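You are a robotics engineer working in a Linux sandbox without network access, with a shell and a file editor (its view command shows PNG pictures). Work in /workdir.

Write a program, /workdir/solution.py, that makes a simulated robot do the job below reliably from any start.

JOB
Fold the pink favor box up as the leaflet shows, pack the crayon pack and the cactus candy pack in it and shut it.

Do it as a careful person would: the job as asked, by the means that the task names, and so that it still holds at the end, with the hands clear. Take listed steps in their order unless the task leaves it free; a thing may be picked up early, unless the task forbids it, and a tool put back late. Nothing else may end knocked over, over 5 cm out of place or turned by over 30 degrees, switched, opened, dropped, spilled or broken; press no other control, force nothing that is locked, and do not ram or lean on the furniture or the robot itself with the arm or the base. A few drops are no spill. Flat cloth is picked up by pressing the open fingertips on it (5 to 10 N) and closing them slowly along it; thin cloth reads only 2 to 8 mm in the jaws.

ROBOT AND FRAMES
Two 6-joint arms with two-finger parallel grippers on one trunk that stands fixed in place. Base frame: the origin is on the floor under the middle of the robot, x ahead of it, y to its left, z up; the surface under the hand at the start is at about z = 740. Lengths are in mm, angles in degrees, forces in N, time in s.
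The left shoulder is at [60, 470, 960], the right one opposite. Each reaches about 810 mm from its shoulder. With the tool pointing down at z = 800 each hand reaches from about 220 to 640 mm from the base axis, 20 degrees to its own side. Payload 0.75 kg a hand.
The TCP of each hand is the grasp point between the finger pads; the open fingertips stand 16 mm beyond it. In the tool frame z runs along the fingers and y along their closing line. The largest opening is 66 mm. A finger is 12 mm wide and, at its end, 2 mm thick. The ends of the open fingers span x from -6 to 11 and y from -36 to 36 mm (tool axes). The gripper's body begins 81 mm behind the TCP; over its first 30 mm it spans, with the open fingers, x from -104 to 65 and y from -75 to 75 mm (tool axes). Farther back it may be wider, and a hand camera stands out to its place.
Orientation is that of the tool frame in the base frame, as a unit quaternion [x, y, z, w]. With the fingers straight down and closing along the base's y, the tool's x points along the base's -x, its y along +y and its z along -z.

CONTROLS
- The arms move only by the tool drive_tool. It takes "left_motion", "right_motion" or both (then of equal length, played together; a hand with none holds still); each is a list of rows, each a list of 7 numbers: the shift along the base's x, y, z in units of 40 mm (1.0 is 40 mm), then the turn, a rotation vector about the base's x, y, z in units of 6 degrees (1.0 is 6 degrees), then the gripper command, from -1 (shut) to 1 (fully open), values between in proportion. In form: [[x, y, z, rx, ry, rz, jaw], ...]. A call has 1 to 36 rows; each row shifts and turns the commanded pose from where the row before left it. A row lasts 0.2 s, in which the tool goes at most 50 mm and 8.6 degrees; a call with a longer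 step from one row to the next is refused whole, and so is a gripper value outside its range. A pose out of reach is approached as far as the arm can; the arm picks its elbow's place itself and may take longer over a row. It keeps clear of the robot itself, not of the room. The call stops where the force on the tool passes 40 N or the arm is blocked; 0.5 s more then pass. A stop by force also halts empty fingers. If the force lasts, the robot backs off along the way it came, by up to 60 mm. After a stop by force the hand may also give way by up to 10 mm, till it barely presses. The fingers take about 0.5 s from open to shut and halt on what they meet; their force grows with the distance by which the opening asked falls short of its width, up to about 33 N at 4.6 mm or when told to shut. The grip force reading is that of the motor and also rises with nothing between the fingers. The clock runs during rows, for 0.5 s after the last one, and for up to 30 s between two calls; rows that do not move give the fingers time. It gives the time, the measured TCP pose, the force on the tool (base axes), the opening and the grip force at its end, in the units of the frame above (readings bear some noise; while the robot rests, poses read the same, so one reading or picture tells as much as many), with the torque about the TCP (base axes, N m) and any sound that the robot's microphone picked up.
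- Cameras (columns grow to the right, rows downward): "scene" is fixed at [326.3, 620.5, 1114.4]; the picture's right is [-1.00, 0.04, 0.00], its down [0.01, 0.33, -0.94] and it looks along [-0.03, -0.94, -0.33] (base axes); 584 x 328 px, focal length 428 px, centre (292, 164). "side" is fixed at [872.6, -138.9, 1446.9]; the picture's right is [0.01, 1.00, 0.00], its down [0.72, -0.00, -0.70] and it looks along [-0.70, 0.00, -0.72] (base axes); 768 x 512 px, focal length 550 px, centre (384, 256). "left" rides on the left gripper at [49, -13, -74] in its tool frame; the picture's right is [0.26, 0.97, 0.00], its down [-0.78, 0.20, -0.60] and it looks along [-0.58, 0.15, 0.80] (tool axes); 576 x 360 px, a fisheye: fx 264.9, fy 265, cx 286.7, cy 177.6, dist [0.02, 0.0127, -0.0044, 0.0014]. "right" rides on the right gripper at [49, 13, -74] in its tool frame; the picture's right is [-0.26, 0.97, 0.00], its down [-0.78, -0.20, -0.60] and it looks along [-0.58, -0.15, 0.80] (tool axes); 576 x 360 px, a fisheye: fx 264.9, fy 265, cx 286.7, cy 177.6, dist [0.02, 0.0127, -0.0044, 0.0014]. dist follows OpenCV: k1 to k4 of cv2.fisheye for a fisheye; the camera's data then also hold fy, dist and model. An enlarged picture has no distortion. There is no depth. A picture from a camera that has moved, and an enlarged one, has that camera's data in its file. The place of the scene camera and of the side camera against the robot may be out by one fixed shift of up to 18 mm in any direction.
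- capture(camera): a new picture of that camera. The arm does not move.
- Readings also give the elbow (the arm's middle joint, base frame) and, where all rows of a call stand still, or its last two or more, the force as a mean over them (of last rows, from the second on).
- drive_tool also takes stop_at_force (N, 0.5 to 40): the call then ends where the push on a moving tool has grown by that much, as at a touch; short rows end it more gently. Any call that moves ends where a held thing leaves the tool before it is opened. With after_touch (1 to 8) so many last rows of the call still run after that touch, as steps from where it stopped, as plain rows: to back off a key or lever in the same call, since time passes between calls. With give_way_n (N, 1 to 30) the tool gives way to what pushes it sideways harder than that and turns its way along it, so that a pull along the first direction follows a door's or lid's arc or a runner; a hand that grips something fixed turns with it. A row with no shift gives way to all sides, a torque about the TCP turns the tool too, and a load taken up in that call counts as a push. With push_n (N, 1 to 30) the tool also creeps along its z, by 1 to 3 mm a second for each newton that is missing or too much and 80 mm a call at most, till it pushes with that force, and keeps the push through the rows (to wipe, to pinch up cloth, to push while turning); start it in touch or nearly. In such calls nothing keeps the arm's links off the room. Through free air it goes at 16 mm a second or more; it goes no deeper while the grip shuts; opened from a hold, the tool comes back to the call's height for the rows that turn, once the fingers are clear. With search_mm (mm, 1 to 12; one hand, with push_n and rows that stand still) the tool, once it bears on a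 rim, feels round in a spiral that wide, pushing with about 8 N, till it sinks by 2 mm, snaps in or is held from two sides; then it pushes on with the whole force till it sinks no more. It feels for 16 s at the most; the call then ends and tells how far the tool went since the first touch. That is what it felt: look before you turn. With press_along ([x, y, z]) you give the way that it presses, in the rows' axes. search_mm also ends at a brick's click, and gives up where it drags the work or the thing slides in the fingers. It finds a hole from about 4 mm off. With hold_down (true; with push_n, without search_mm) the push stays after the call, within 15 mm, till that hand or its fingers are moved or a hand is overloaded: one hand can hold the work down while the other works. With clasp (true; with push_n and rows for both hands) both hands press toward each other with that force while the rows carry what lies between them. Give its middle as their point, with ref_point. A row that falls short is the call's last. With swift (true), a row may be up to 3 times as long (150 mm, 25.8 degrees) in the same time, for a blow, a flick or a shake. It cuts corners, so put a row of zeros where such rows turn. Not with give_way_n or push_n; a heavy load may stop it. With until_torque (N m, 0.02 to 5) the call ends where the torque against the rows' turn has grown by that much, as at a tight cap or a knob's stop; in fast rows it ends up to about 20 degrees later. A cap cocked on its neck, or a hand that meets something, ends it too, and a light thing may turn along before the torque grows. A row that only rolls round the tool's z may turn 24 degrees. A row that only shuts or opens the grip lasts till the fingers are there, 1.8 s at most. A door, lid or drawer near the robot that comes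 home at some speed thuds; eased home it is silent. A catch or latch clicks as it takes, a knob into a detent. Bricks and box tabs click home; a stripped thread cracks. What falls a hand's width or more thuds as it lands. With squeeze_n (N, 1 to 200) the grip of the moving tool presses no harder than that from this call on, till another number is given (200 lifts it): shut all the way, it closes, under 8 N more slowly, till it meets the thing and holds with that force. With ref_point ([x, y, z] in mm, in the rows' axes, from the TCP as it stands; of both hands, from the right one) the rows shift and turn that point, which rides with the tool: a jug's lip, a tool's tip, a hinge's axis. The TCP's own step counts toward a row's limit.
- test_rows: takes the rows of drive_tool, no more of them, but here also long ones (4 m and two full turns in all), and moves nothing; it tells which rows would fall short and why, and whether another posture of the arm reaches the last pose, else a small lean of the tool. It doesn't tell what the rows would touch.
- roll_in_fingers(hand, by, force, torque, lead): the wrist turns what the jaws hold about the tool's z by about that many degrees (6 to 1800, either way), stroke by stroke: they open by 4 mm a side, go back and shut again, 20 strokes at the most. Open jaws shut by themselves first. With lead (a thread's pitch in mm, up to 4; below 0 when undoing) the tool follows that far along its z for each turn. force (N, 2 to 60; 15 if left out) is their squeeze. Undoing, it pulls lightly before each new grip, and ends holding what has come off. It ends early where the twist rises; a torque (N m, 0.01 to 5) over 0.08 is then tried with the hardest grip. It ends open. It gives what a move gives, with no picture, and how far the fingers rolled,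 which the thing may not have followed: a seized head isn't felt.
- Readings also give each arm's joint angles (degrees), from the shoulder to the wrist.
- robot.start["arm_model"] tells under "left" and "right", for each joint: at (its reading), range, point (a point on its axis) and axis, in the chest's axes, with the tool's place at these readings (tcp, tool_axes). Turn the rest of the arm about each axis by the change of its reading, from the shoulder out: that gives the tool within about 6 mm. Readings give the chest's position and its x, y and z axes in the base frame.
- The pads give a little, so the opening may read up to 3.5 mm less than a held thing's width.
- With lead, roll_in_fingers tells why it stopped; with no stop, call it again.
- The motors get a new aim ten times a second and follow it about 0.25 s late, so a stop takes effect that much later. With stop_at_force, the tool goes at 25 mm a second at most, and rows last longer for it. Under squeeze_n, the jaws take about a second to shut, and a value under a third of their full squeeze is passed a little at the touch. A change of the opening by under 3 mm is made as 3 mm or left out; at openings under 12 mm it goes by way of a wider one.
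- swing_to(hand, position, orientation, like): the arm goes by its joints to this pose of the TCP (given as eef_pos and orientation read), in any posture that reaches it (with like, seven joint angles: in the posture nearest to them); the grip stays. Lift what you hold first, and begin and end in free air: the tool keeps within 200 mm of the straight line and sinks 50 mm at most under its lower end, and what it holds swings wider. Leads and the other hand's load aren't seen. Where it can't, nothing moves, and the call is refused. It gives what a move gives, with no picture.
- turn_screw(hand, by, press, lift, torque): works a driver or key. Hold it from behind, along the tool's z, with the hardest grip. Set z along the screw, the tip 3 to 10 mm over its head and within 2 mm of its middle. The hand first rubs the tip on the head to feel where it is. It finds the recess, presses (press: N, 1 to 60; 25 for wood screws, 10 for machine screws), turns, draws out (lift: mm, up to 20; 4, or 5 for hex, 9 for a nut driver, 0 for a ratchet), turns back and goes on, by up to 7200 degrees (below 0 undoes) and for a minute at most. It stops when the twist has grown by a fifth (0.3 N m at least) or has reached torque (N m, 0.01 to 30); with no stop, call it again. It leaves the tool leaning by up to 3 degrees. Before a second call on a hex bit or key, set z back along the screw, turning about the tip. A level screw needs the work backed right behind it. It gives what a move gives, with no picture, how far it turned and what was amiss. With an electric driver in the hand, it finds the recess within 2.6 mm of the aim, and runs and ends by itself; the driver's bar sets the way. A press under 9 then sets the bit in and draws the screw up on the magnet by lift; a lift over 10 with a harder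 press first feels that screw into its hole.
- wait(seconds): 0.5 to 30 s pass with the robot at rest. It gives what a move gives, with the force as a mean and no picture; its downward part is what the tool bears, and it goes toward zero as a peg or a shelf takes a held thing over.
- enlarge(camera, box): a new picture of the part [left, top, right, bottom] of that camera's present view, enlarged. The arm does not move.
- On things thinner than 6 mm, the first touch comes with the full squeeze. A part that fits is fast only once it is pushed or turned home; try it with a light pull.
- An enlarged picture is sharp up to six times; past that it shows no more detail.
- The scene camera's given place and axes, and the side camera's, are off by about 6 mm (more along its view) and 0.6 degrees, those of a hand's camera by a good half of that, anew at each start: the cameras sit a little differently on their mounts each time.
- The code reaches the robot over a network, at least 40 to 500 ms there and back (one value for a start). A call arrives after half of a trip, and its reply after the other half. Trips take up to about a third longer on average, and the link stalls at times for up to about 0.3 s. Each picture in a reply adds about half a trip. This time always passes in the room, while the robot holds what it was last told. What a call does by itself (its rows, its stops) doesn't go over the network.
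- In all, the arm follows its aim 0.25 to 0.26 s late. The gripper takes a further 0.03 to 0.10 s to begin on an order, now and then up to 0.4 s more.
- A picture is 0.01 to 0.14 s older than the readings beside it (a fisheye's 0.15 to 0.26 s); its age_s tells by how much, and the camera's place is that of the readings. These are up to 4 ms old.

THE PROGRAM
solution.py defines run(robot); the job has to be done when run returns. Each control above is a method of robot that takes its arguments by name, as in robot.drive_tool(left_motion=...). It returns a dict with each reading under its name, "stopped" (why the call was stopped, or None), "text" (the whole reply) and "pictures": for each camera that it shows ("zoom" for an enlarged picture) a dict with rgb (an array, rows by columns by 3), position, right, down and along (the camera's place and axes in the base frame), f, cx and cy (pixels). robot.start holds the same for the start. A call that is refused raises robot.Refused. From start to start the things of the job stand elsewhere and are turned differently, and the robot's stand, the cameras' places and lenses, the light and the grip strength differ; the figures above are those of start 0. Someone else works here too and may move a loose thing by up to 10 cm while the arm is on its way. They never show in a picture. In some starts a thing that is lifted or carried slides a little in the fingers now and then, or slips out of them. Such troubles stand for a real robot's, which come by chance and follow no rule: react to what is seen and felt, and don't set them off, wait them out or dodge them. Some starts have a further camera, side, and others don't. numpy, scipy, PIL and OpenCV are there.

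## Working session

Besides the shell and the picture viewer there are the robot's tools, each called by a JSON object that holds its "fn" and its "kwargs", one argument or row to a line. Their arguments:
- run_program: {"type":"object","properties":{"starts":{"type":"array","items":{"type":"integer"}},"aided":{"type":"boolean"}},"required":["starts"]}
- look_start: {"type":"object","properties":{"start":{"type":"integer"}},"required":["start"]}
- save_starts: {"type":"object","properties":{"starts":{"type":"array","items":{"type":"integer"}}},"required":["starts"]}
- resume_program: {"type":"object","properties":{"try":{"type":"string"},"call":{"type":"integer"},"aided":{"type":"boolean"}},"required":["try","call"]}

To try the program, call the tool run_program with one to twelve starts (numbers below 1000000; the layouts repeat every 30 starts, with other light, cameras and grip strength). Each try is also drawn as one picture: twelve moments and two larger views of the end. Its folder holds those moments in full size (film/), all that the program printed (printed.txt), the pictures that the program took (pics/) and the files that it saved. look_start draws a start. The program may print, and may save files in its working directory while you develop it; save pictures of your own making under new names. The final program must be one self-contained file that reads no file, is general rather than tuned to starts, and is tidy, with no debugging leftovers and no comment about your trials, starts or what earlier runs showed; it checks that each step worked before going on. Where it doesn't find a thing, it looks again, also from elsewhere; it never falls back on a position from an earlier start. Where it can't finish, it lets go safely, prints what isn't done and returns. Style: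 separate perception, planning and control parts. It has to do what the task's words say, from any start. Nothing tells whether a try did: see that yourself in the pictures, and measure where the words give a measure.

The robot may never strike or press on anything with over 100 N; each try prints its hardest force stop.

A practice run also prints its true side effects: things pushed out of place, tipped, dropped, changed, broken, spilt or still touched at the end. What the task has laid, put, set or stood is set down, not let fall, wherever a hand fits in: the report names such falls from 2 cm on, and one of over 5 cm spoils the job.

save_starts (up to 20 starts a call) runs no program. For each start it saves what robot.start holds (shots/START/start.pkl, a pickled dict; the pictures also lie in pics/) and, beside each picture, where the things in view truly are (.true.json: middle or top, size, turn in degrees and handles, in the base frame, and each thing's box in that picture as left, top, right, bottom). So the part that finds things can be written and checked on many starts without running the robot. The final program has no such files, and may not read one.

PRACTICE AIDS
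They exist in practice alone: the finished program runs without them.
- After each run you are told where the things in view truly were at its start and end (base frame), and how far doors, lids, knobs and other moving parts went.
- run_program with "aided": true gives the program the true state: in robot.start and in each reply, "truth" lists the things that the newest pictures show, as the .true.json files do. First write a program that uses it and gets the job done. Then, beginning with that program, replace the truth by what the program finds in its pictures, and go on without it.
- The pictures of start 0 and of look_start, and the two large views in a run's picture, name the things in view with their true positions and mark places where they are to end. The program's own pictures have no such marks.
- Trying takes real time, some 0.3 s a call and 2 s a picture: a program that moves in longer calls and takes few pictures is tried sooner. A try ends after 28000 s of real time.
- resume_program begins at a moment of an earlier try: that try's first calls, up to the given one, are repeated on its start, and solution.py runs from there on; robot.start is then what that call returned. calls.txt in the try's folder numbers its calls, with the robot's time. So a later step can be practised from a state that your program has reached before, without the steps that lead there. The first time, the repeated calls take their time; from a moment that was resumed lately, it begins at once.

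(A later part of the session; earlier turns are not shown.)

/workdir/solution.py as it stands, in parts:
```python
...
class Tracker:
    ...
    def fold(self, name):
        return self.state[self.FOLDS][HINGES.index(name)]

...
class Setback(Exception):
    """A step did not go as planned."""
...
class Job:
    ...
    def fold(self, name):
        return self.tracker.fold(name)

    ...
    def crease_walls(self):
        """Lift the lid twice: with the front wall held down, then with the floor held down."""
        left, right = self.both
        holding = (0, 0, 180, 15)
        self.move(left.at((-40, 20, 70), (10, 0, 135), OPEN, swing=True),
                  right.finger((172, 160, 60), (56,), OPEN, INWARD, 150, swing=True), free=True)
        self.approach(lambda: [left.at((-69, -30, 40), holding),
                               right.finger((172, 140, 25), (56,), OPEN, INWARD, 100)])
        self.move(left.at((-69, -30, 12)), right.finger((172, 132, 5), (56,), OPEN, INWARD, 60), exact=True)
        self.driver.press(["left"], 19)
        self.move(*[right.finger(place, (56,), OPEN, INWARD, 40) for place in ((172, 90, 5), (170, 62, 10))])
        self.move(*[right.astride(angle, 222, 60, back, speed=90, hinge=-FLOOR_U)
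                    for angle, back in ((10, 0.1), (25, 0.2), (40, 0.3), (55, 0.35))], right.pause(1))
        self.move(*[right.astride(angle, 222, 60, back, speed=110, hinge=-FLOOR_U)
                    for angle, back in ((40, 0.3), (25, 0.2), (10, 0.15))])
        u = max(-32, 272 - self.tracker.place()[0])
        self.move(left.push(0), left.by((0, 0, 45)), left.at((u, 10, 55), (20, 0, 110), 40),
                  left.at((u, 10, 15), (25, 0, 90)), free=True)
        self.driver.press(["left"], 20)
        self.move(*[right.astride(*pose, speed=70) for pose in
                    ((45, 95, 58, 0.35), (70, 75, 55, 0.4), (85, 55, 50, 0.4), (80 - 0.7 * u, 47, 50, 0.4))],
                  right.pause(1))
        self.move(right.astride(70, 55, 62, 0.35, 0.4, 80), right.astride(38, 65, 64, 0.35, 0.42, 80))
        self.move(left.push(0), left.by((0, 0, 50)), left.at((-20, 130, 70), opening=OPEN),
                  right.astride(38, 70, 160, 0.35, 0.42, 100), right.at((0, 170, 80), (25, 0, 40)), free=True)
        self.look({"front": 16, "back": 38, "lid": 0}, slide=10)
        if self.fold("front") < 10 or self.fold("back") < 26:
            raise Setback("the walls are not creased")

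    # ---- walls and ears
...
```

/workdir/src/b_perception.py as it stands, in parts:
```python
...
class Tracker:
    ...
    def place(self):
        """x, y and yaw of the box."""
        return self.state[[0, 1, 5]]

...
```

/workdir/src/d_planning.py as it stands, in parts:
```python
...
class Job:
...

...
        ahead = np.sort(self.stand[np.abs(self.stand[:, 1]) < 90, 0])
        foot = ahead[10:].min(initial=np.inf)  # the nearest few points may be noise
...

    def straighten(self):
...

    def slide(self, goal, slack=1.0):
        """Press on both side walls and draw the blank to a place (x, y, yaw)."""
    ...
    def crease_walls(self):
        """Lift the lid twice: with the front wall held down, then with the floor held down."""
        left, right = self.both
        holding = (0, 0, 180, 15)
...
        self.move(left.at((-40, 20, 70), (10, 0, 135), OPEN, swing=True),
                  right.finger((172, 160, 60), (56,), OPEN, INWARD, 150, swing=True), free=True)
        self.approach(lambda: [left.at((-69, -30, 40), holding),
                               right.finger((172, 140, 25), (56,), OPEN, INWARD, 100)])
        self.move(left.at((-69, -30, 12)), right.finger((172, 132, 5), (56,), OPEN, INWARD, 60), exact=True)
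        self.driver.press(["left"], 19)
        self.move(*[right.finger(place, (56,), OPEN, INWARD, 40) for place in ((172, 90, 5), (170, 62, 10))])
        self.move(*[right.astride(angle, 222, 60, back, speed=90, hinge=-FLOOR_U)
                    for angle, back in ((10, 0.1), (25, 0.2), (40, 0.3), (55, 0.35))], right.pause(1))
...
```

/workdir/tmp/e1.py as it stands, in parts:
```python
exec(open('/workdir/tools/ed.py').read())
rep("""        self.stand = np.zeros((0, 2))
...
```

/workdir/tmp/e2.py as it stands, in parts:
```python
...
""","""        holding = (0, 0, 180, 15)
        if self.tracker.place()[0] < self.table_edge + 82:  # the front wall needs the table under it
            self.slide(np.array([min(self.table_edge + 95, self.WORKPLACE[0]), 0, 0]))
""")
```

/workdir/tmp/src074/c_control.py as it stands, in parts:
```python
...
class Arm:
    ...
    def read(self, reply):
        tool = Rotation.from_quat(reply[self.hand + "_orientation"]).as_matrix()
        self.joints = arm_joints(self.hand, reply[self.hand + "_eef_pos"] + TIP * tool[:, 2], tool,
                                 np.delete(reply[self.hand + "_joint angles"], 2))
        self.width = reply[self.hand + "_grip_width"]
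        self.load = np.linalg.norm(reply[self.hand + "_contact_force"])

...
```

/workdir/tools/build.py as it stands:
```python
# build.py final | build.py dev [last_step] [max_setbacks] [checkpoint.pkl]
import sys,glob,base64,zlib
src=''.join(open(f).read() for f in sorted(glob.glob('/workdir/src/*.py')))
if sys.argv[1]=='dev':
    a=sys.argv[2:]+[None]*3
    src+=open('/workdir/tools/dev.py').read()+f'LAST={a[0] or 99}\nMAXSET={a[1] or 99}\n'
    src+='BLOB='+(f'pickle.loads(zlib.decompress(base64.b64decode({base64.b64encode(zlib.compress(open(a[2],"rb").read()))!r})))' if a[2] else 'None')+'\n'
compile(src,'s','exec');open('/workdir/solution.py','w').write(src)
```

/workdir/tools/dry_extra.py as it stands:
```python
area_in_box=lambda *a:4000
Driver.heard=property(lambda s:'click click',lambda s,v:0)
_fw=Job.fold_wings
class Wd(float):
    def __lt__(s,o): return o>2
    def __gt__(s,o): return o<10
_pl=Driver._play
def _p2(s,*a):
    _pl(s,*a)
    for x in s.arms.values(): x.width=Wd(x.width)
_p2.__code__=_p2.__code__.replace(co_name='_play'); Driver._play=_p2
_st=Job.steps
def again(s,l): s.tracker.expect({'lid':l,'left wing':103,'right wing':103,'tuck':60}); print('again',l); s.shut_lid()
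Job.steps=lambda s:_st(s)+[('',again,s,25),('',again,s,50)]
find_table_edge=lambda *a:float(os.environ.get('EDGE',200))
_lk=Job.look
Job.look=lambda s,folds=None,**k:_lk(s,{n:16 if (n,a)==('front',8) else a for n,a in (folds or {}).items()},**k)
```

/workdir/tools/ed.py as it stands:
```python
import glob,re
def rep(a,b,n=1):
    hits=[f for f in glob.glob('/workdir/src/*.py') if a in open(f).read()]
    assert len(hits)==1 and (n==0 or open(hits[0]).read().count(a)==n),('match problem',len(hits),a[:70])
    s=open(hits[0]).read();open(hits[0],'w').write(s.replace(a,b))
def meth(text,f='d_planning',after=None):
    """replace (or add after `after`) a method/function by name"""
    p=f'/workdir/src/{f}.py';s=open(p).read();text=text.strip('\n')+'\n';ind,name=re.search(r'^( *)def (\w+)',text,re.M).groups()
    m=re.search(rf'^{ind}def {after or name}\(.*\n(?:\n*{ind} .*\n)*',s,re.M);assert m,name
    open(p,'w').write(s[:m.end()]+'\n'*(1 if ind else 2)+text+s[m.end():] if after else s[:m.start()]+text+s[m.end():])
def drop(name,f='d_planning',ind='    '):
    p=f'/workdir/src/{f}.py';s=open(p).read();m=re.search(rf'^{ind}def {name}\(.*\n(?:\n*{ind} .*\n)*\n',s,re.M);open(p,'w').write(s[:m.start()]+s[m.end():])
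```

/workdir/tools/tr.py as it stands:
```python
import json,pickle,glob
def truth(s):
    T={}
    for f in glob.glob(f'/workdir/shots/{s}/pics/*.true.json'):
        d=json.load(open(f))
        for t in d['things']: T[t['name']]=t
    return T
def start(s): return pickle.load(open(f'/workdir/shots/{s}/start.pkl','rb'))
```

```bash
cd /workdir && cat > tmp/e3.py <<'EOF'
exec(open('/workdir/tools/ed.py').read())
meth('''
    def straighten(self):
        self.slide(np.array([self.short_of_stand(316), 5, 0]))
''')
rep('''    def straighten(self):
''','''    def short_of_stand(self, x):
        """This x for the flat blank, or a lesser one at which its flap stays clear of the leaflet's stand."""
        ahead = np.sort(self.stand[np.abs(self.stand[:, 1]) < 90, 0])
        foot = ahead[10:].min(initial=np.inf)  # the nearest few points may be noise
        return np.clip(foot - 276, 285, x)

    def straighten(self):
''')
rep("""        if self.tracker.place()[0] < self.table_edge + 82:  # the front wall needs the table under it
            self.slide(np.array([min(self.table_edge + 95, self.WORKPLACE[0]), 0, 0]))
""","""        if self.tracker.place()[0] < self.table_edge + 80:  # the front wall needs the table under it
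            self.slide(np.array([self.short_of_stand(min(self.table_edge + 95, self.WORKPLACE[0])), 0, 0]))
""")
EOF
python3 tmp/e3.py; grep -n "short_of_stand" src/*.py; awk 'length>120' src/*.py
for e in 200 263; do (EDGE=$e python3 tools/dry2.py 2 5 1 3 > tmp/dry_$e.txt 2>&1) & done; wait; tail -n 12 tmp/dry_200.txt tmp/dry_263.txt
python3 tools/build.py dev 30 6 && echo built
```

```text
src/d_planning.py:310:    def short_of_stand(self, x):
src/d_planning.py:317:        self.slide(np.array([self.short_of_stand(316), 5, 0]))
src/d_planning.py:379:            self.slide(np.array([self.short_of_stand(min(self.table_edge + 95, self.WORKPLACE[0])), 0, 0]))
==> tmp/dry_200.txt <==
start 1
  crease_walls+13 l.wrist|r.tip=3 l.wrist|r.fing=3
  t 177
start 3
  crease_walls+11 l.d405/plate=8
  crease_walls+12 l.d405/plate=8
  crease_walls+13 l.wrist|r.tip=3 l.wrist|r.fing=3 l.d405/plate=8
  crease_walls+15 l.d405/plate=8
  crease_walls+18 l.d405/plate=8
  t 187

==> tmp/dry_263.txt <==
start 1
  crease_walls+13 l.wrist|r.tip=3 l.wrist|r.fing=3
  t 195
start 3
  crease_walls+11 l.d405/plate=8
  crease_walls+12 l.d405/plate=8
  crease_walls+13 l.wrist|r.tip=3 l.wrist|r.fing=3 l.d405/plate=8
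  crease_walls+15 l.d405/plate=8
  crease_walls+18 l.d405/plate=8
  t 187
built
```

{"fn": "run_program", "kwargs": {
  "starts": [28,58,118],
  "aided": true
}}

```text
start 28: the program ran to its end; ended at 676 s after 416 calls; force stops 0; side effects: none; picture: runs/076_start28/film.png
truly, at the start (base frame, mm): pink favor box middle [382.0, 2.0, 741.0], turned -117.0 degrees; crayon pack middle [587.0, 220.0, 749.0], turned -23.0 degrees; pink favor box inside top [385.0, 0.0, 743.0], turned -117.0 degrees; cactus candy pack middle [356.0, -297.0, 750.0], turned 163.0 degrees; pink favor box right outer wall middle [329.0, -101.0, 741.0], turned to -0.0 degrees (shut 90.0, open 0.0); pink favor box right wall top middle [315.0, -129.0, 741.0], turned to 0.0 degrees (shut 90.0, open 0.0); pink favor box right inner wall middle [301.0, -156.0, 741.0], turned to 0.0 degrees (shut 90.0, open 0.0); pink favor box right back ear middle [405.0, -133.0, 741.0], turned to 0.0 degrees (shut 90.0, open 0.0); pink favor box right front ear middle [258.0, -58.0, 741.0], turned to -0.0 degrees (shut 90.0, open 0.0); pink favor box back wall middle [457.0, -36.0, 741.0], turned to -0.0 degrees (shut 90.0, open 0.0); pink favor box right lid wing middle [487.0, -161.0, 741.0], turned to 0.0 degrees (shut 90.0, open 0.0); pink favor box front wall middle [307.0, 40.0, 741.0], turned to 0.0 degrees (shut 90.0, open 0.0); pink favor box lid middle [530.0, -74.0, 741.0], turned to -0.0 degrees (shut 90.0, open 0.0); pink favor box left outer wall middle [435.0, 105.0, 741.0], turned to -0.0 degrees (shut 90.0, open 0.0); pink favor box left back ear middle [505.0, 62.0, 741.0], turned to 0.0 degrees (shut 90.0, open 0.0); pink favor box left front ear middle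 [358.0, 137.0, 741.0], turned to -0.0 degrees (shut 90.0, open 0.0)
truly, at the end (base frame, mm): pink favor box middle [376.0, -3.0, 741.0], turned -89.0 degrees; crayon pack middle [378.0, 30.0, 752.0], turned 1.0 degrees; pink favor box inside top [380.0, -3.0, 743.0], turned -89.0 degrees; cactus candy pack middle [385.0, -33.0, 753.0], turned 180.0 degrees; pink favor box right wall top middle [377.0, -88.0, 796.0], turned to 93.6 degrees (shut 90.0, open 0.0); pink favor box left wall top middle [375.0, 82.0, 796.0], turned to 91.8 degrees (shut 90.0, open 0.0); pink favor box right outer wall middle [377.0, -92.0, 769.0], turned to 89.5 degrees (shut 90.0, open 0.0); pink favor box left outer wall middle [375.0, 85.0, 769.0], turned to 89.5 degrees (shut 90.0, open 0.0); pink favor box right front ear middle [345.0, -89.0, 768.0], turned to 89.5 degrees (shut 90.0, open 0.0); pink favor box right inner wall middle [377.0, -85.0, 769.0], turned to 85.7 degrees (shut 90.0, open 0.0); pink favor box left front ear middle [343.0, 82.0, 768.0], turned to 89.5 degrees (shut 90.0, open 0.0); pink favor box left inner wall middle [375.0, 78.0, 769.0], turned to 87.4 degrees (shut 90.0, open 0.0); pink favor box right lid wing middle [377.0, -76.0, 775.0], turned to 103.3 degrees (shut 90.0, open 0.0); pink favor box right back ear middle [408.0, -88.0, 767.0], turned to 89.5 degrees (shut 90.0, open 0.0); pink favor box left back ear middle [406.0, 82.0, 767.0], turned to 89.5 degrees (shut 90.0, open 0.0); pink favor box left lid wing middle [375.0, 69.0, 775.0], turned to 103.3 degrees (shut 90.0, open 0.0)
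truly, parts that move: pink favor box right outer wall turns from 90 (shut) to 0 (open) degrees: -0 at the start, -0 to 90.8 on the way, 89.5 at the end; pink favor box right wall top turns from 90 (shut) to 0 (open) degrees: 0 at the start, 0 to 98.6 on the way, 93.6 at the end; pink favor box right inner wall turns from 90 (shut) to 0 (open) degrees: 0 at the start, 0 to 107.8 on the way, 85.7 at the end; pink favor box right back ear turns from 90 (shut) to 0 (open) degrees: 0 at the start, 0 to 172 on the way, 89.5 at the end; pink favor box right front ear turns from 90 (shut) to 0 (open) degrees: -0 at the start, -35.9 to 172 on the way, 89.5 at the end; pink favor box back wall turns from 90 (shut) to 0 (open) degrees: -0 at the start, -0 to 93 on the way, 91.3 at the end; pink favor box right lid wing turns from 90 (shut) to 0 (open) degrees: 0 at the start, 0 to 172 on the way, 103.3 at the end; pink favor box front wall turns from 90 (shut) to 0 (open) degrees: 0 at the start, 0 to 148.7 on the way, 89.2 at the end

start 58: the program ran to its end; ended at 657 s after 400 calls; force stops 0; side effects: none; picture: runs/076_start58/film.png
truly, at the start (base frame, mm): pink favor box middle [382.0, 2.0, 741.0], turned -117.0 degrees; crayon pack middle [587.0, 220.0, 749.0], turned -23.0 degrees; pink favor box inside top [385.0, 0.0, 743.0], turned -117.0 degrees; cactus candy pack middle [356.0, -297.0, 750.0], turned 163.0 degrees; pink favor box right back ear middle [405.0, -133.0, 741.0], turned to 0.0 degrees (shut 90.0, open 0.0); pink favor box right inner wall middle [301.0, -156.0, 741.0], turned to 0.0 degrees (shut 90.0, open 0.0); pink favor box right wall top middle [315.0, -129.0, 741.0], turned to 0.0 degrees (shut 90.0,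 open 0.0); pink favor box right outer wall middle [329.0, -101.0, 741.0], turned to -0.0 degrees (shut 90.0, open 0.0); pink favor box right lid wing middle [487.0, -161.0, 741.0], turned to 0.0 degrees (shut 90.0, open 0.0); pink favor box right front ear middle [258.0, -58.0, 741.0], turned to -0.0 degrees (shut 90.0, open 0.0); pink favor box back wall middle [457.0, -36.0, 741.0], turned to -0.0 degrees (shut 90.0, open 0.0); pink favor box lid middle [530.0, -74.0, 741.0], turned to -0.0 degrees (shut 90.0, open 0.0); pink favor box front wall middle [307.0, 40.0, 741.0], turned to 0.0 degrees (shut 90.0, open 0.0); pink favor box tuck flap middle [600.0, -110.0, 741.0], turned to -0.0 degrees (shut 90.0, open 0.0); pink favor box left back ear middle [505.0, 62.0, 741.0], turned to 0.0 degrees (shut 90.0, open 0.0); pink favor box left lid wing middle [575.0, 12.0, 741.0], turned to 0.0 degrees (shut 90.0, open 0.0)
truly, at the end (base frame, mm): pink favor box middle [376.0, -11.0, 741.0], turned -81.0 degrees; crayon pack middle [374.0, 22.0, 752.0], turned 7.0 degrees; pink favor box inside top [380.0, -10.0, 743.0], turned -81.0 degrees; cactus candy pack middle [383.0, -41.0, 753.0], turned -172.0 degrees; pink favor box left wall top middle [363.0, 74.0, 796.0], turned to 91.7 degrees (shut 90.0, open 0.0); pink favor box right wall top middle [389.0, -95.0, 796.0], turned to 93.6 degrees (shut 90.0, open 0.0); pink favor box right front ear middle [357.0, -100.0, 768.0], turned to 89.5 degrees (shut 90.0, open 0.0); pink favor box left outer wall middle [363.0, 77.0, 769.0], turned to 89.5 degrees (shut 90.0, open 0.0); pink favor box right outer wall middle [389.0, -98.0, 769.0], turned to 89.5 degrees (shut 90.0, open 0.0); pink favor box left back ear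 middle [394.0, 78.0, 767.0], turned to 89.5 degrees (shut 90.0, open 0.0); pink favor box left inner wall middle [364.0, 70.0, 769.0], turned to 87.5 degrees (shut 90.0, open 0.0); pink favor box right inner wall middle [388.0, -91.0, 769.0], turned to 85.6 degrees (shut 90.0, open 0.0); pink favor box left lid wing middle [365.0, 61.0, 775.0], turned to 103.3 degrees (shut 90.0, open 0.0); pink favor box right lid wing middle [387.0, -82.0, 775.0], turned to 103.3 degrees (shut 90.0, open 0.0); pink favor box left front ear middle [332.0, 69.0, 768.0], turned to 89.5 degrees (shut 90.0, open 0.0); pink favor box right back ear middle [419.0, -90.0, 767.0], turned to 89.5 degrees (shut 90.0, open 0.0)
truly, parts that move: pink favor box right back ear turns from 90 (shut) to 0 (open) degrees: 0 at the start, 0 to 172 on the way, 89.5 at the end; pink favor box right inner wall turns from 90 (shut) to 0 (open) degrees: 0 at the start, 0 to 103.3 on the way, 85.6 at the end; pink favor box right wall top turns from 90 (shut) to 0 (open) degrees: 0 at the start, 0 to 98.5 on the way, 93.6 at the end; pink favor box right outer wall turns from 90 (shut) to 0 (open) degrees: -0 at the start, -0 to 90.7 on the way, 89.5 at the end; pink favor box right lid wing turns from 90 (shut) to 0 (open) degrees: 0 at the start, 0 to 172 on the way, 103.3 at the end; pink favor box right front ear turns from 90 (shut) to 0 (open) degrees: -0 at the start, -28.7 to 172 on the way, 89.5 at the end; pink favor box back wall turns from 90 (shut) to 0 (open) degrees: -0 at the start, -0 to 92.7 on the way, 91.3 at the end; pink favor box lid turns from 90 (shut) to 0 (open) degrees: -0 at the start, -3.3 to 91.2 on the way, 91.2 at the end

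start 118: the program ran to its end; ended at 645 s after 403 calls; force stops 0; side effects: none; picture: runs/076_start118/film.png
truly, at the start (base frame, mm): pink favor box middle [382.0, 2.0, 741.0], turned -117.0 degrees; crayon pack middle [587.0, 220.0, 749.0], turned -23.0 degrees; pink favor box inside top [385.0, 0.0, 743.0], turned -117.0 degrees; cactus candy pack middle [356.0, -297.0, 750.0], turned 163.0 degrees; pink favor box right wall top middle [315.0, -129.0, 741.0], turned to 0.0 degrees (shut 90.0, open 0.0); pink favor box right outer wall middle [329.0, -101.0, 741.0], turned to -0.0 degrees (shut 90.0, open 0.0); pink favor box right inner wall middle [301.0, -155.0, 741.0], turned to 0.0 degrees (shut 90.0, open 0.0); pink favor box left front ear middle [358.0, 138.0, 741.0], turned to -0.0 degrees (shut 90.0, open 0.0); pink favor box right back ear middle [405.0, -133.0, 741.0], turned to 0.0 degrees (shut 90.0, open 0.0); pink favor box front wall middle [307.0, 40.0, 741.0], turned to 0.0 degrees (shut 90.0, open 0.0); pink favor box right front ear middle [258.0, -58.0, 741.0], turned to -0.0 degrees (shut 90.0, open 0.0); pink favor box left outer wall middle [435.0, 105.0, 741.0], turned to -0.0 degrees (shut 90.0, open 0.0); pink favor box left wall top middle [449.0, 133.0, 741.0], turned to 0.0 degrees (shut 90.0, open 0.0); pink favor box left inner wall middle [462.0, 160.0, 741.0], turned to 0.0 degrees (shut 90.0, open 0.0); pink favor box back wall middle [457.0, -36.0, 741.0], turned to -0.0 degrees (shut 90.0, open 0.0); pink favor box right lid wing middle [487.0, -161.0, 741.0], turned to 0.0 degrees (shut 90.0, open 0.0)
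truly, at the end (base frame, mm): pink favor box middle [369.0, -5.0, 741.0], turned -90.0 degrees; crayon pack middle [372.0, 27.0, 752.0], turned -1.0 degrees; pink favor box inside top [373.0, -5.0, 743.0], turned -90.0 degrees; cactus candy pack middle [373.0, -32.0, 753.0], turned 179.0 degrees; pink favor box right wall top middle [369.0, -90.0, 796.0], turned to 93.6 degrees (shut 90.0, open 0.0); pink favor box left wall top middle [370.0, 80.0, 796.0], turned to 92.3 degrees (shut 90.0, open 0.0); pink favor box right outer wall middle [369.0, -94.0, 769.0], turned to 89.5 degrees (shut 90.0, open 0.0); pink favor box left outer wall middle [370.0, 83.0, 769.0], turned to 89.5 degrees (shut 90.0, open 0.0); pink favor box right front ear middle [337.0, -90.0, 768.0], turned to 89.5 degrees (shut 90.0, open 0.0); pink favor box right inner wall middle [369.0, -86.0, 769.0], turned to 85.7 degrees (shut 90.0, open 0.0); pink favor box left front ear middle [337.0, 80.0, 768.0], turned to 89.5 degrees (shut 90.0, open 0.0); pink favor box right lid wing middle [369.0, -77.0, 775.0], turned to 103.3 degrees (shut 90.0, open 0.0); pink favor box right back ear middle [400.0, -90.0, 767.0], turned to 89.5 degrees (shut 90.0, open 0.0); pink favor box left inner wall middle [370.0, 76.0, 769.0], turned to 86.9 degrees (shut 90.0, open 0.0); pink favor box left lid wing middle [370.0, 67.0, 775.0], turned to 103.3 degrees (shut 90.0, open 0.0); pink favor box left back ear middle [401.0, 80.0, 767.0], turned to 89.5 degrees (shut 90.0, open 0.0)
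truly, parts that move: pink favor box right wall top turns from 90 (shut) to 0 (open) degrees: 0 at the start, 0 to 98.6 on the way, 93.6 at the end; pink favor box right outer wall turns from 90 (shut) to 0 (open) degrees: -0 at the start, -0 to 90.7 on the way, 89.5 at the end; pink favor box right inner wall turns from 90 (shut) to 0 (open) degrees: 0 at the start, 0 to 110.4 on the way, 85.7 at the end; pink favor box left front ear turns from 90 (shut) to 0 (open) degrees: -0 at the start, -27.9 to 172 on the way, 89.5 at the end; pink favor box right back ear turns from 90 (shut) to 0 (open) degrees: 0 at the start, 0 to 172 on the way, 89.5 at the end; pink favor box front wall turns from 90 (shut) to 0 (open) degrees: 0 at the start, 0 to 146.9 on the way, 89.2 at the end; pink favor box right front ear turns from 90 (shut) to 0 (open) degrees: -0 at the start, -27.9 to 172 on the way, 89.5 at the end; pink favor box left outer wall turns from 90 (shut) to 0 (open) degrees: -0 at the start, -0 to 90.5 on the way, 89.5 at the end
```

```bash
cd /workdir; for s in 28 58 118; do echo "--- $s"; cat runs/076_start$s/printed.txt; grep -E "SETBACK|^END|!!|^== " runs/076_start$s/log.txt | cut -c1-150; grep -E "LOOK.* F=" runs/076_start$s/log.txt | head -3| cut -c1-170;  tail -2 runs/076_start$s/log.txt | cut -c1-200; done
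```

```text
--- 28
== 0 survey call 0 t=0 real=0
== 1 make_room call 22 t=26 real=30
== 2 straighten call 39 t=70 real=68
== 3 pry_wing call 61 t=100 real=109
== 4 crease_walls call 76 t=121 real=134
== 5 fold_front call 110 t=184 real=210
== 6 fold_ears call 144 t=239 real=274
== 7 fold_ears call 171 t=286 real=330
== 8 lock_side call 194 t=329 real=384
  !! {'heard': 'click, click'}
== 9 lock_side call 261 t=442 real=563
  !! {'heard': 'click, click'}
== 10 pack call 304 t=520 real=676
== 11 pack call 320 t=548 real=702
== 12 fold_wings call 338 t=578 real=732
== 13 shut_lid call 394 t=634 real=840
END t=675 real=912 
  LOOK110 1633/0.97 d 2,-2,0 1,2,0 box 4,-1,0 F=15~2(17) B=43~1(44) L=2~1(1) | 
  LOOK144 1838/0.98 d -5,-4,0 2,2,0 box 4,-1,0 F=88~1(88) lfe=-17~1(-16) rfe=-16~1(-16) | 
  LOOK233 927/0.97 d -10,-4,1 4,-2,0 box 4,-2,0 F=89~1(88) B=85~1(85) rbe=169~18(172) | 
  LOOK416 1201/0.98 d 2,1,1 1,-2,0 box 4,-3,0 L=86~1(91) T=90~12(88) lw=100~12(103) | 
END t=675 real=912 
--- 58
== 0 survey call 0 t=0 real=0
== 1 make_room call 22 t=26 real=29
== 2 straighten call 39 t=68 real=68
== 3 pry_wing call 61 t=99 real=109
== 4 crease_walls call 77 t=120 real=136
== 5 fold_front call 112 t=183 real=209
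== 6 fold_ears call 145 t=237 real=274
== 7 fold_ears call 168 t=281 real=326
== 8 lock_side call 190 t=322 real=375
  !! {'heard': 'click, click'}
== 9 lock_side call 247 t=426 real=531
  !! {'heard': 'click, click'}
== 10 pack call 289 t=501 real=637
== 11 pack call 306 t=529 real=665
== 12 fold_wings call 322 t=556 real=695
== 13 shut_lid call 378 t=617 real=813
END t=657 real=879 
  LOOK112 1618/0.97 d 1,-4,0 1,3,0 box 5,-2,0 F=15~2(17) B=42~1(43) L=2~1(1) | 
  LOOK145 1702/0.99 d -6,-3,0 1,2,0 box 5,-1,0 F=87~1(87) lfe=-12~7(-12) rfe=-12~1(-12) | 
  LOOK400 1391/0.99 d 1,0,0 0,-1,0 box 4,-2,-1 L=90~2(91) T=85~2(88) lw=100~12(103) | 
END t=657 real=879 
--- 118
== 0 survey call 0 t=0 real=0
== 1 make_room call 22 t=22 real=27
== 2 straighten call 40 t=66 real=66
== 3 pry_wing call 62 t=96 real=109
== 4 crease_walls call 78 t=117 real=134
== 5 fold_front call 112 t=179 real=210
== 6 fold_ears call 145 t=231 real=274
== 7 fold_ears call 169 t=276 real=325
== 8 lock_side call 191 t=316 real=374
  !! {'heard': 'click, click'}
== 9 lock_side call 245 t=416 real=527
  !! {'heard': 'click, click'}
== 10 pack call 289 t=492 real=641
== 11 pack call 306 t=520 real=668
== 12 fold_wings call 324 t=549 real=698
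== 13 shut_lid call 380 t=604 real=809
END t=644 real=872 
  LOOK112 1514/0.98 d -1,-3,0 1,4,0 box 5,-2,0 F=12~3(17) B=44~1(44) L=1~1(1) | 
  LOOK125 1630/0.98 d -2,2,0 -2,-2,0 box 6,-1,0 F=17~1(17) | 
  LOOK145 1702/0.98 d -5,-2,0 2,1,-1 box 5,-1,1 F=87~1(87) lfe=-12~1(-13) rfe=-12~1(-13) | 
  LOOK403 1454/0.99 d 3,3,1 2,-4,0 box 5,-2,0 L=86~1(91) T=90~12(88) lw=100~12(103) | 
END t=644 real=872 
```

View /workdir/runs/076_start58/film.png

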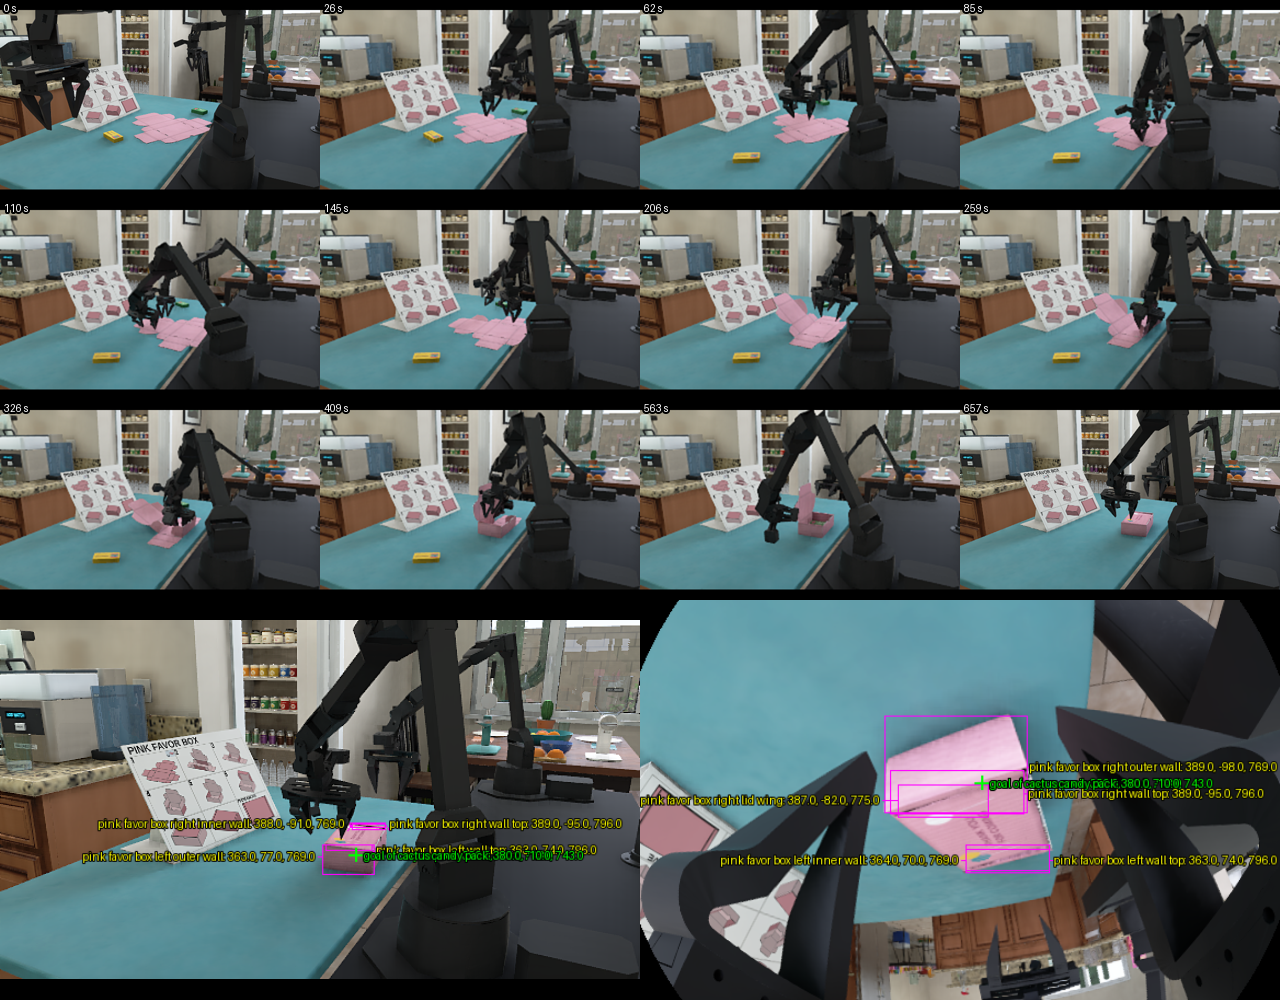

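```bash
cd /workdir && cat > tmp/e4.py <<'EOF'
exec(open('/workdir/tools/ed.py').read())
rep("""        holding = (0, 0, 180, 15)
""","""        holding = (0, 0, 180, 15)
        if self.creased():
            return
""")
rep("""        if self.fold("front") < 10 or self.fold("back") < 26:
            raise Setback("the walls are not creased")
""","""        if not self.creased():
            raise Setback("the walls are not creased")

    def creased(self):
        return self.fold("front") > 10 and self.fold("back") > 26
""")
EOF
python3 tmp/e4.py; EDGE=263 python3 tools/dry2.py 2 13 1 2>&1 | tail -12; python3 tools/build.py final && cp solution.py tmp/solution077.py && rm -rf tmp/src077 && cp -r src tmp/src077; python3 -m pyflakes solution.py 2>&1 | head; grep -nE "open\(|pickle|truth|print\(" solution.py; awk 'length>120' solution.py; wc -l solution.py
```

```text
  roll_side+27 l.rail/left inner=4
  roll_side+28 l.rail/left inner=3
  roll_side+29 l.rail/left inner=3 l.eye/left inner=3
  roll_side+30 l.rail/left inner=3 l.eye/left inner=3
  roll_side+27 l.rail|r.rail=1 r.rail/right inner=3
  roll_side+28 r.rail/right inner=-1 l.rail|r.rail=5
  roll_side+29 r.rail/right inner=-1 r.eye/right inner=7
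  roll_side+30 r.rail/right inner=-1 l.rail|r.rail=6 r.eye/right inner=7
  shut_lid+16 r.rail/tuck=-1 r.wrist/tuck=-0
  shut_lid+17 r.rail/tuck=-1 r.wrist/tuck=-1 r.eye/tuck=0
  shut_lid+18 r.eye/tuck=-1 r.wrist/tuck=-1 r.rail/tuck=-1
  t 577
python3.13: No module named pyflakes
1716:        print(f"Gave up, as {setbacks[-1]}. Not done: {'; '.join(step[0] for step in steps)}.")
1716 solution.py
```

```bash
cd /workdir && cmp solution.py tmp/solution077.py && echo "final build in place"; ls runs | tail -3
```

```text
final build in place
076_start118
076_start28
076_start58
```

{"fn": "run_program", "kwargs": {
  "starts": [79,93,80,81,82,83,84,85,86,87,88,89]
}}

```text
start 79: the program ran to its end; ended at 621 s after 404 calls; force stops 0; side effects: none; picture: runs/077_start79/film.png
truly, at the start (base frame, mm): pink favor box middle [346.0, -62.0, 741.0], turned -110.0 degrees; crayon pack middle [344.0, 274.0, 749.0], turned 87.0 degrees; pink favor box inside top [349.0, -63.0, 743.0], turned -110.0 degrees; cactus candy pack middle [588.0, -273.0, 750.0], turned 172.0 degrees; pink favor box left front ear middle [307.0, 70.0, 741.0], turned to -0.0 degrees (shut 90.0, open 0.0); pink favor box left wall top middle [397.0, 76.0, 741.0], turned to 0.0 degrees (shut 90.0, open 0.0); pink favor box left outer wall middle [386.0, 47.0, 741.0], turned to -0.0 degrees (shut 90.0, open 0.0); pink favor box left inner wall middle [408.0, 104.0, 741.0], turned to 0.0 degrees (shut 90.0, open 0.0); pink favor box right outer wall middle [305.0, -170.0, 741.0], turned to -0.0 degrees (shut 90.0, open 0.0); pink favor box left back ear middle [462.0, 12.0, 741.0], turned to 0.0 degrees (shut 90.0, open 0.0); pink favor box front wall middle [267.0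, -32.0, 741.0], turned to 0.0 degrees (shut 90.0, open 0.0); pink favor box right wall top middle [294.0, -199.0, 741.0], turned to 0.0 degrees (shut 90.0, open 0.0); pink favor box right back ear middle [385.0, -194.0, 741.0], turned to 0.0 degrees (shut 90.0, open 0.0); pink favor box right inner wall middle [284.0, -228.0, 741.0], turned to 0.0 degrees (shut 90.0, open 0.0); pink favor box right front ear middle [230.0, -136.0, 741.0], turned to -0.0 degrees (shut 90.0, open 0.0); pink favor box back wall middle [425.0, -91.0, 741.0], turned to -0.0 degrees (shut 90.0, open 0.0)
truly, at the end (base frame, mm): pink favor box middle [385.0, -2.0, 741.0], turned -87.0 degrees; crayon pack middle [383.0, 30.0, 752.0], turned 3.0 degrees; pink favor box inside top [389.0, -2.0, 743.0], turned -87.0 degrees; cactus candy pack middle [390.0, -31.0, 753.0], turned -177.0 degrees; pink favor box right wall top middle [390.0, -87.0, 796.0], turned to 93.6 degrees (shut 90.0, open 0.0); pink favor box left wall top middle [380.0, 83.0, 796.0], turned to 92.5 degrees (shut 90.0, open 0.0); pink favor box right outer wall middle [390.0, -91.0, 769.0], turned to 89.5 degrees (shut 90.0, open 0.0); pink favor box left outer wall middle [380.0, 86.0, 769.0], turned to 89.5 degrees (shut 90.0, open 0.0); pink favor box right front ear middle [358.0, -89.0, 768.0], turned to 89.5 degrees (shut 90.0, open 0.0); pink favor box right inner wall middle [390.0, -83.0, 769.0], turned to 85.7 degrees (shut 90.0, open 0.0); pink favor box left inner wall middle [380.0, 79.0, 769.0], turned to 86.7 degrees (shut 90.0, open 0.0); pink favor box left front ear middle [348.0, 81.0, 768.0], turned to 89.5 degrees (shut 90.0, open 0.0); pink favor box right lid wing middle [389.0, -74.0, 775.0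], turned to 103.3 degrees (shut 90.0, open 0.0); pink favor box left back ear middle [411.0, 85.0, 767.0], turned to 89.5 degrees (shut 90.0, open 0.0); pink favor box left lid wing middle [381.0, 70.0, 775.0], turned to 103.3 degrees (shut 90.0, open 0.0); pink favor box right back ear middle [421.0, -85.0, 767.0], turned to 89.5 degrees (shut 90.0, open 0.0)
truly, parts that move: pink favor box left front ear turns from 90 (shut) to 0 (open) degrees: -0 at the start, -26.1 to 172 on the way, 89.5 at the end; pink favor box left wall top turns from 90 (shut) to 0 (open) degrees: 0 at the start, 0 to 97.9 on the way, 92.5 at the end; pink favor box left outer wall turns from 90 (shut) to 0 (open) degrees: -0 at the start, -0 to 90.5 on the way, 89.5 at the end; pink favor box left inner wall turns from 90 (shut) to 0 (open) degrees: 0 at the start, 0 to 110.3 on the way, 86.7 at the end; pink favor box right outer wall turns from 90 (shut) to 0 (open) degrees: -0 at the start, -0 to 90.7 on the way, 89.5 at the end; pink favor box left back ear turns from 90 (shut) to 0 (open) degrees: 0 at the start, 0 to 172 on the way, 89.5 at the end; pink favor box front wall turns from 90 (shut) to 0 (open) degrees: 0 at the start, 0 to 145.7 on the way, 89.2 at the end; pink favor box right wall top turns from 90 (shut) to 0 (open) degrees: 0 at the start, 0 to 98.4 on the way, 93.6 at the end

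start 93: the program ran to its end; ended at 847 s after 391 calls; force stops 0; side effects: none; picture: runs/077_start93/film.png
truly, at the start (base frame, mm): pink favor box middle [248.0, -17.0, 741.0], turned -118.0 degrees; crayon pack middle [398.0, 280.0, 749.0], turned -63.0 degrees; pink favor box inside top [252.0, -19.0, 743.0], turned -118.0 degrees; cactus candy pack middle [372.0, -267.0, 750.0], turned -132.0 degrees; pink favor box left inner wall middle [331.0, 139.0, 741.0], turned to 0.0 degrees (shut 90.0, open 0.0); pink favor box left wall top middle [317.0, 112.0, 741.0], turned to 0.0 degrees (shut 90.0, open 0.0); pink favor box left outer wall middle [303.0, 85.0, 741.0], turned to -0.0 degrees (shut 90.0, open 0.0); pink favor box left front ear middle [227.0, 119.0, 741.0], turned to -0.0 degrees (shut 90.0, open 0.0); pink favor box left back ear middle [373.0, 41.0, 741.0], turned to 0.0 degrees (shut 90.0, open 0.0); pink favor box right lid wing middle [350.0, -182.0, 741.0], turned to 0.0 degrees (shut 90.0, open 0.0); pink favor box right back ear middle [269.0, -153.0, 741.0], turned to 0.0 degrees (shut 90.0, open 0.0); pink favor box lid middle [395.0, -95.0, 741.0], turned to -0.0 degrees (shut 90.0, open 0.0); pink favor box back wall middle [322.0, -57.0, 741.0], turned to -0.0 degrees (shut 90.0, open 0.0); pink favor box tuck flap middle [464.0, -132.0, 741.0], turned to -0.0 degrees (shut 90.0, open 0.0); pink favor box right outer wall middle [194.0, -120.0, 741.0], turned to -0.0 degrees (shut 90.0, open 0.0); pink favor box left lid wing middle [442.0, -10.0, 741.0], turned to 0.0 degrees (shut 90.0, open 0.0)
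truly, at the end (base frame, mm): pink favor box middle [380.0, -6.0, 741.0], turned -80.0 degrees; crayon pack middle [378.0, 28.0, 752.0], turned 8.0 degrees; pink favor box inside top [384.0, -5.0, 743.0], turned -80.0 degrees; cactus candy pack middle [387.0, -37.0, 753.0], turned -170.0 degrees; pink favor box left wall top middle [365.0, 78.0, 796.0], turned to 92.5 degrees (shut 90.0, open 0.0); pink favor box right wall top middle [395.0, -90.0, 796.0], turned to 93.5 degrees (shut 90.0, open 0.0); pink favor box left outer wall middle [365.0, 81.0, 769.0], turned to 89.5 degrees (shut 90.0, open 0.0); pink favor box left back ear middle [396.0, 83.0, 767.0], turned to 89.5 degrees (shut 90.0, open 0.0); pink favor box right outer wall middle [396.0, -93.0, 769.0], turned to 89.5 degrees (shut 90.0, open 0.0); pink favor box left inner wall middle [366.0, 74.0, 769.0], turned to 86.8 degrees (shut 90.0, open 0.0); pink favor box right inner wall middle [395.0, -86.0, 769.0], turned to 85.8 degrees (shut 90.0, open 0.0); pink favor box left lid wing middle [368.0, 65.0, 775.0], turned to 103.3 degrees (shut 90.0, open 0.0); pink favor box left front ear middle [334.0, 72.0, 768.0], turned to 89.5 degrees (shut 90.0, open 0.0); pink favor box right lid wing middle [393.0, -77.0, 775.0], turned to 103.3 degrees (shut 90.0, open 0.0); pink favor box right back ear middle [426.0, -84.0, 767.0], turned to 89.5 degrees (shut 90.0, open 0.0); pink favor box lid middle [381.0, -6.0, 794.0], turned to 91.2 degrees (shut 90.0, open 0.0)
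truly, parts that move: pink favor box left inner wall turns from 90 (shut) to 0 (open) degrees: 0 at the start, 0 to 110.5 on the way, 86.8 at the end; pink favor box left wall top turns from 90 (shut) to 0 (open) degrees: 0 at the start, 0 to 98 on the way, 92.5 at the end; pink favor box left outer wall turns from 90 (shut) to 0 (open) degrees: -0 at the start, -0 to 90.6 on the way, 89.5 at the end; pink favor box left front ear turns from 90 (shut) to 0 (open) degrees: -0 at the start, -28 to 172 on the way, 89.5 at the end; pink favor box left back ear turns from 90 (shut) to 0 (open) degrees: 0 at the start, 0 to 172 on the way, 89.5 at the end; pink favor box right lid wing turns from 90 (shut) to 0 (open) degrees: 0 at the start, 0 to 172 on the way, 103.3 at the end; pink favor box right back ear turns from 90 (shut) to 0 (open) degrees: 0 at the start, 0 to 172 on the way, 89.5 at the end; pink favor box lid turns from 90 (shut) to 0 (open) degrees: -0 at the start, -3.3 to 91.2 on the way, 91.2 at the end

start 80: the program ran to its end; ended at 765 s after 378 calls; force stops 0; side effects: none; picture: runs/077_start80/film.png
truly, at the start (base frame, mm): pink favor box middle [249.0, -76.0, 741.0], turned -79.0 degrees; crayon pack middle [491.0, 111.0, 749.0], turned 97.0 degrees; pink favor box inside top [253.0, -75.0, 743.0], turned -79.0 degrees; cactus candy pack middle [447.0, -375.0, 750.0], turned -16.0 degrees; pink favor box left back ear middle [308.0, 48.0, 741.0], turned to 0.0 degrees (shut 90.0, open 0.0); pink favor box left lid wing middle [394.0, 52.0, 741.0], turned to 0.0 degrees (shut 90.0, open 0.0); pink favor box left outer wall middle [226.0, 38.0, 741.0], turned to -0.0 degrees (shut 90.0, open 0.0); pink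 favor box left wall top middle [220.0, 68.0, 741.0], turned to 0.0 degrees (shut 90.0, open 0.0); pink favor box left inner wall middle [214.0, 98.0, 741.0], turned to 0.0 degrees (shut 90.0, open 0.0); pink favor box back wall middle [331.0, -59.0, 741.0], turned to -0.0 degrees (shut 90.0, open 0.0); pink favor box lid middle [412.0, -43.0, 741.0], turned to -0.0 degrees (shut 90.0, open 0.0); pink favor box tuck flap middle [489.0, -27.0, 741.0], turned to -0.0 degrees (shut 90.0, open 0.0); pink favor box right inner wall middle [284.0, -250.0, 741.0], turned to 0.0 degrees (shut 90.0, open 0.0); pink favor box right wall top middle [278.0, -220.0, 741.0], turned to 0.0 degrees (shut 90.0, open 0.0); pink favor box right back ear middle [351.0, -167.0, 741.0], turned to 0.0 degrees (shut 90.0, open 0.0); pink favor box right outer wall middle [272.0, -190.0, 741.0], turned to -0.0 degrees (shut 90.0, open 0.0)
truly, at the end (base frame, mm): pink favor box middle [372.0, -3.0, 741.0], turned -90.0 degrees; crayon pack middle [374.0, 31.0, 752.0], turned 178.0 degrees; pink favor box inside top [376.0, -3.0, 743.0], turned -90.0 degrees; cactus candy pack middle [374.0, -32.0, 753.0], turned -1.0 degrees; pink favor box right wall top middle [371.0, -89.0, 796.0], turned to 93.6 degrees (shut 90.0, open 0.0); pink favor box left wall top middle [373.0, 82.0, 796.0], turned to 91.7 degrees (shut 90.0, open 0.0); pink favor box right outer wall middle [371.0, -92.0, 769.0], turned to 89.5 degrees (shut 90.0, open 0.0); pink favor box right front ear middle [339.0, -88.0, 768.0], turned to 89.5 degrees (shut 90.0, open 0.0); pink favor box right inner wall middle [371.0, -85.0, 769.0], turned to 85.7 degrees (shut 90.0, open 0.0); pink favor box left outer wall middle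 [373.0, 85.0, 769.0], turned to 89.5 degrees (shut 90.0, open 0.0); pink favor box right back ear middle [402.0, -89.0, 767.0], turned to 89.5 degrees (shut 90.0, open 0.0); pink favor box right lid wing middle [371.0, -76.0, 775.0], turned to 103.3 degrees (shut 90.0, open 0.0); pink favor box left inner wall middle [373.0, 78.0, 769.0], turned to 87.6 degrees (shut 90.0, open 0.0); pink favor box left lid wing middle [373.0, 69.0, 775.0], turned to 103.3 degrees (shut 90.0, open 0.0); pink favor box left back ear middle [404.0, 81.0, 767.0], turned to 89.5 degrees (shut 90.0, open 0.0); pink favor box lid middle [372.0, -3.0, 794.0], turned to 91.2 degrees (shut 90.0, open 0.0)
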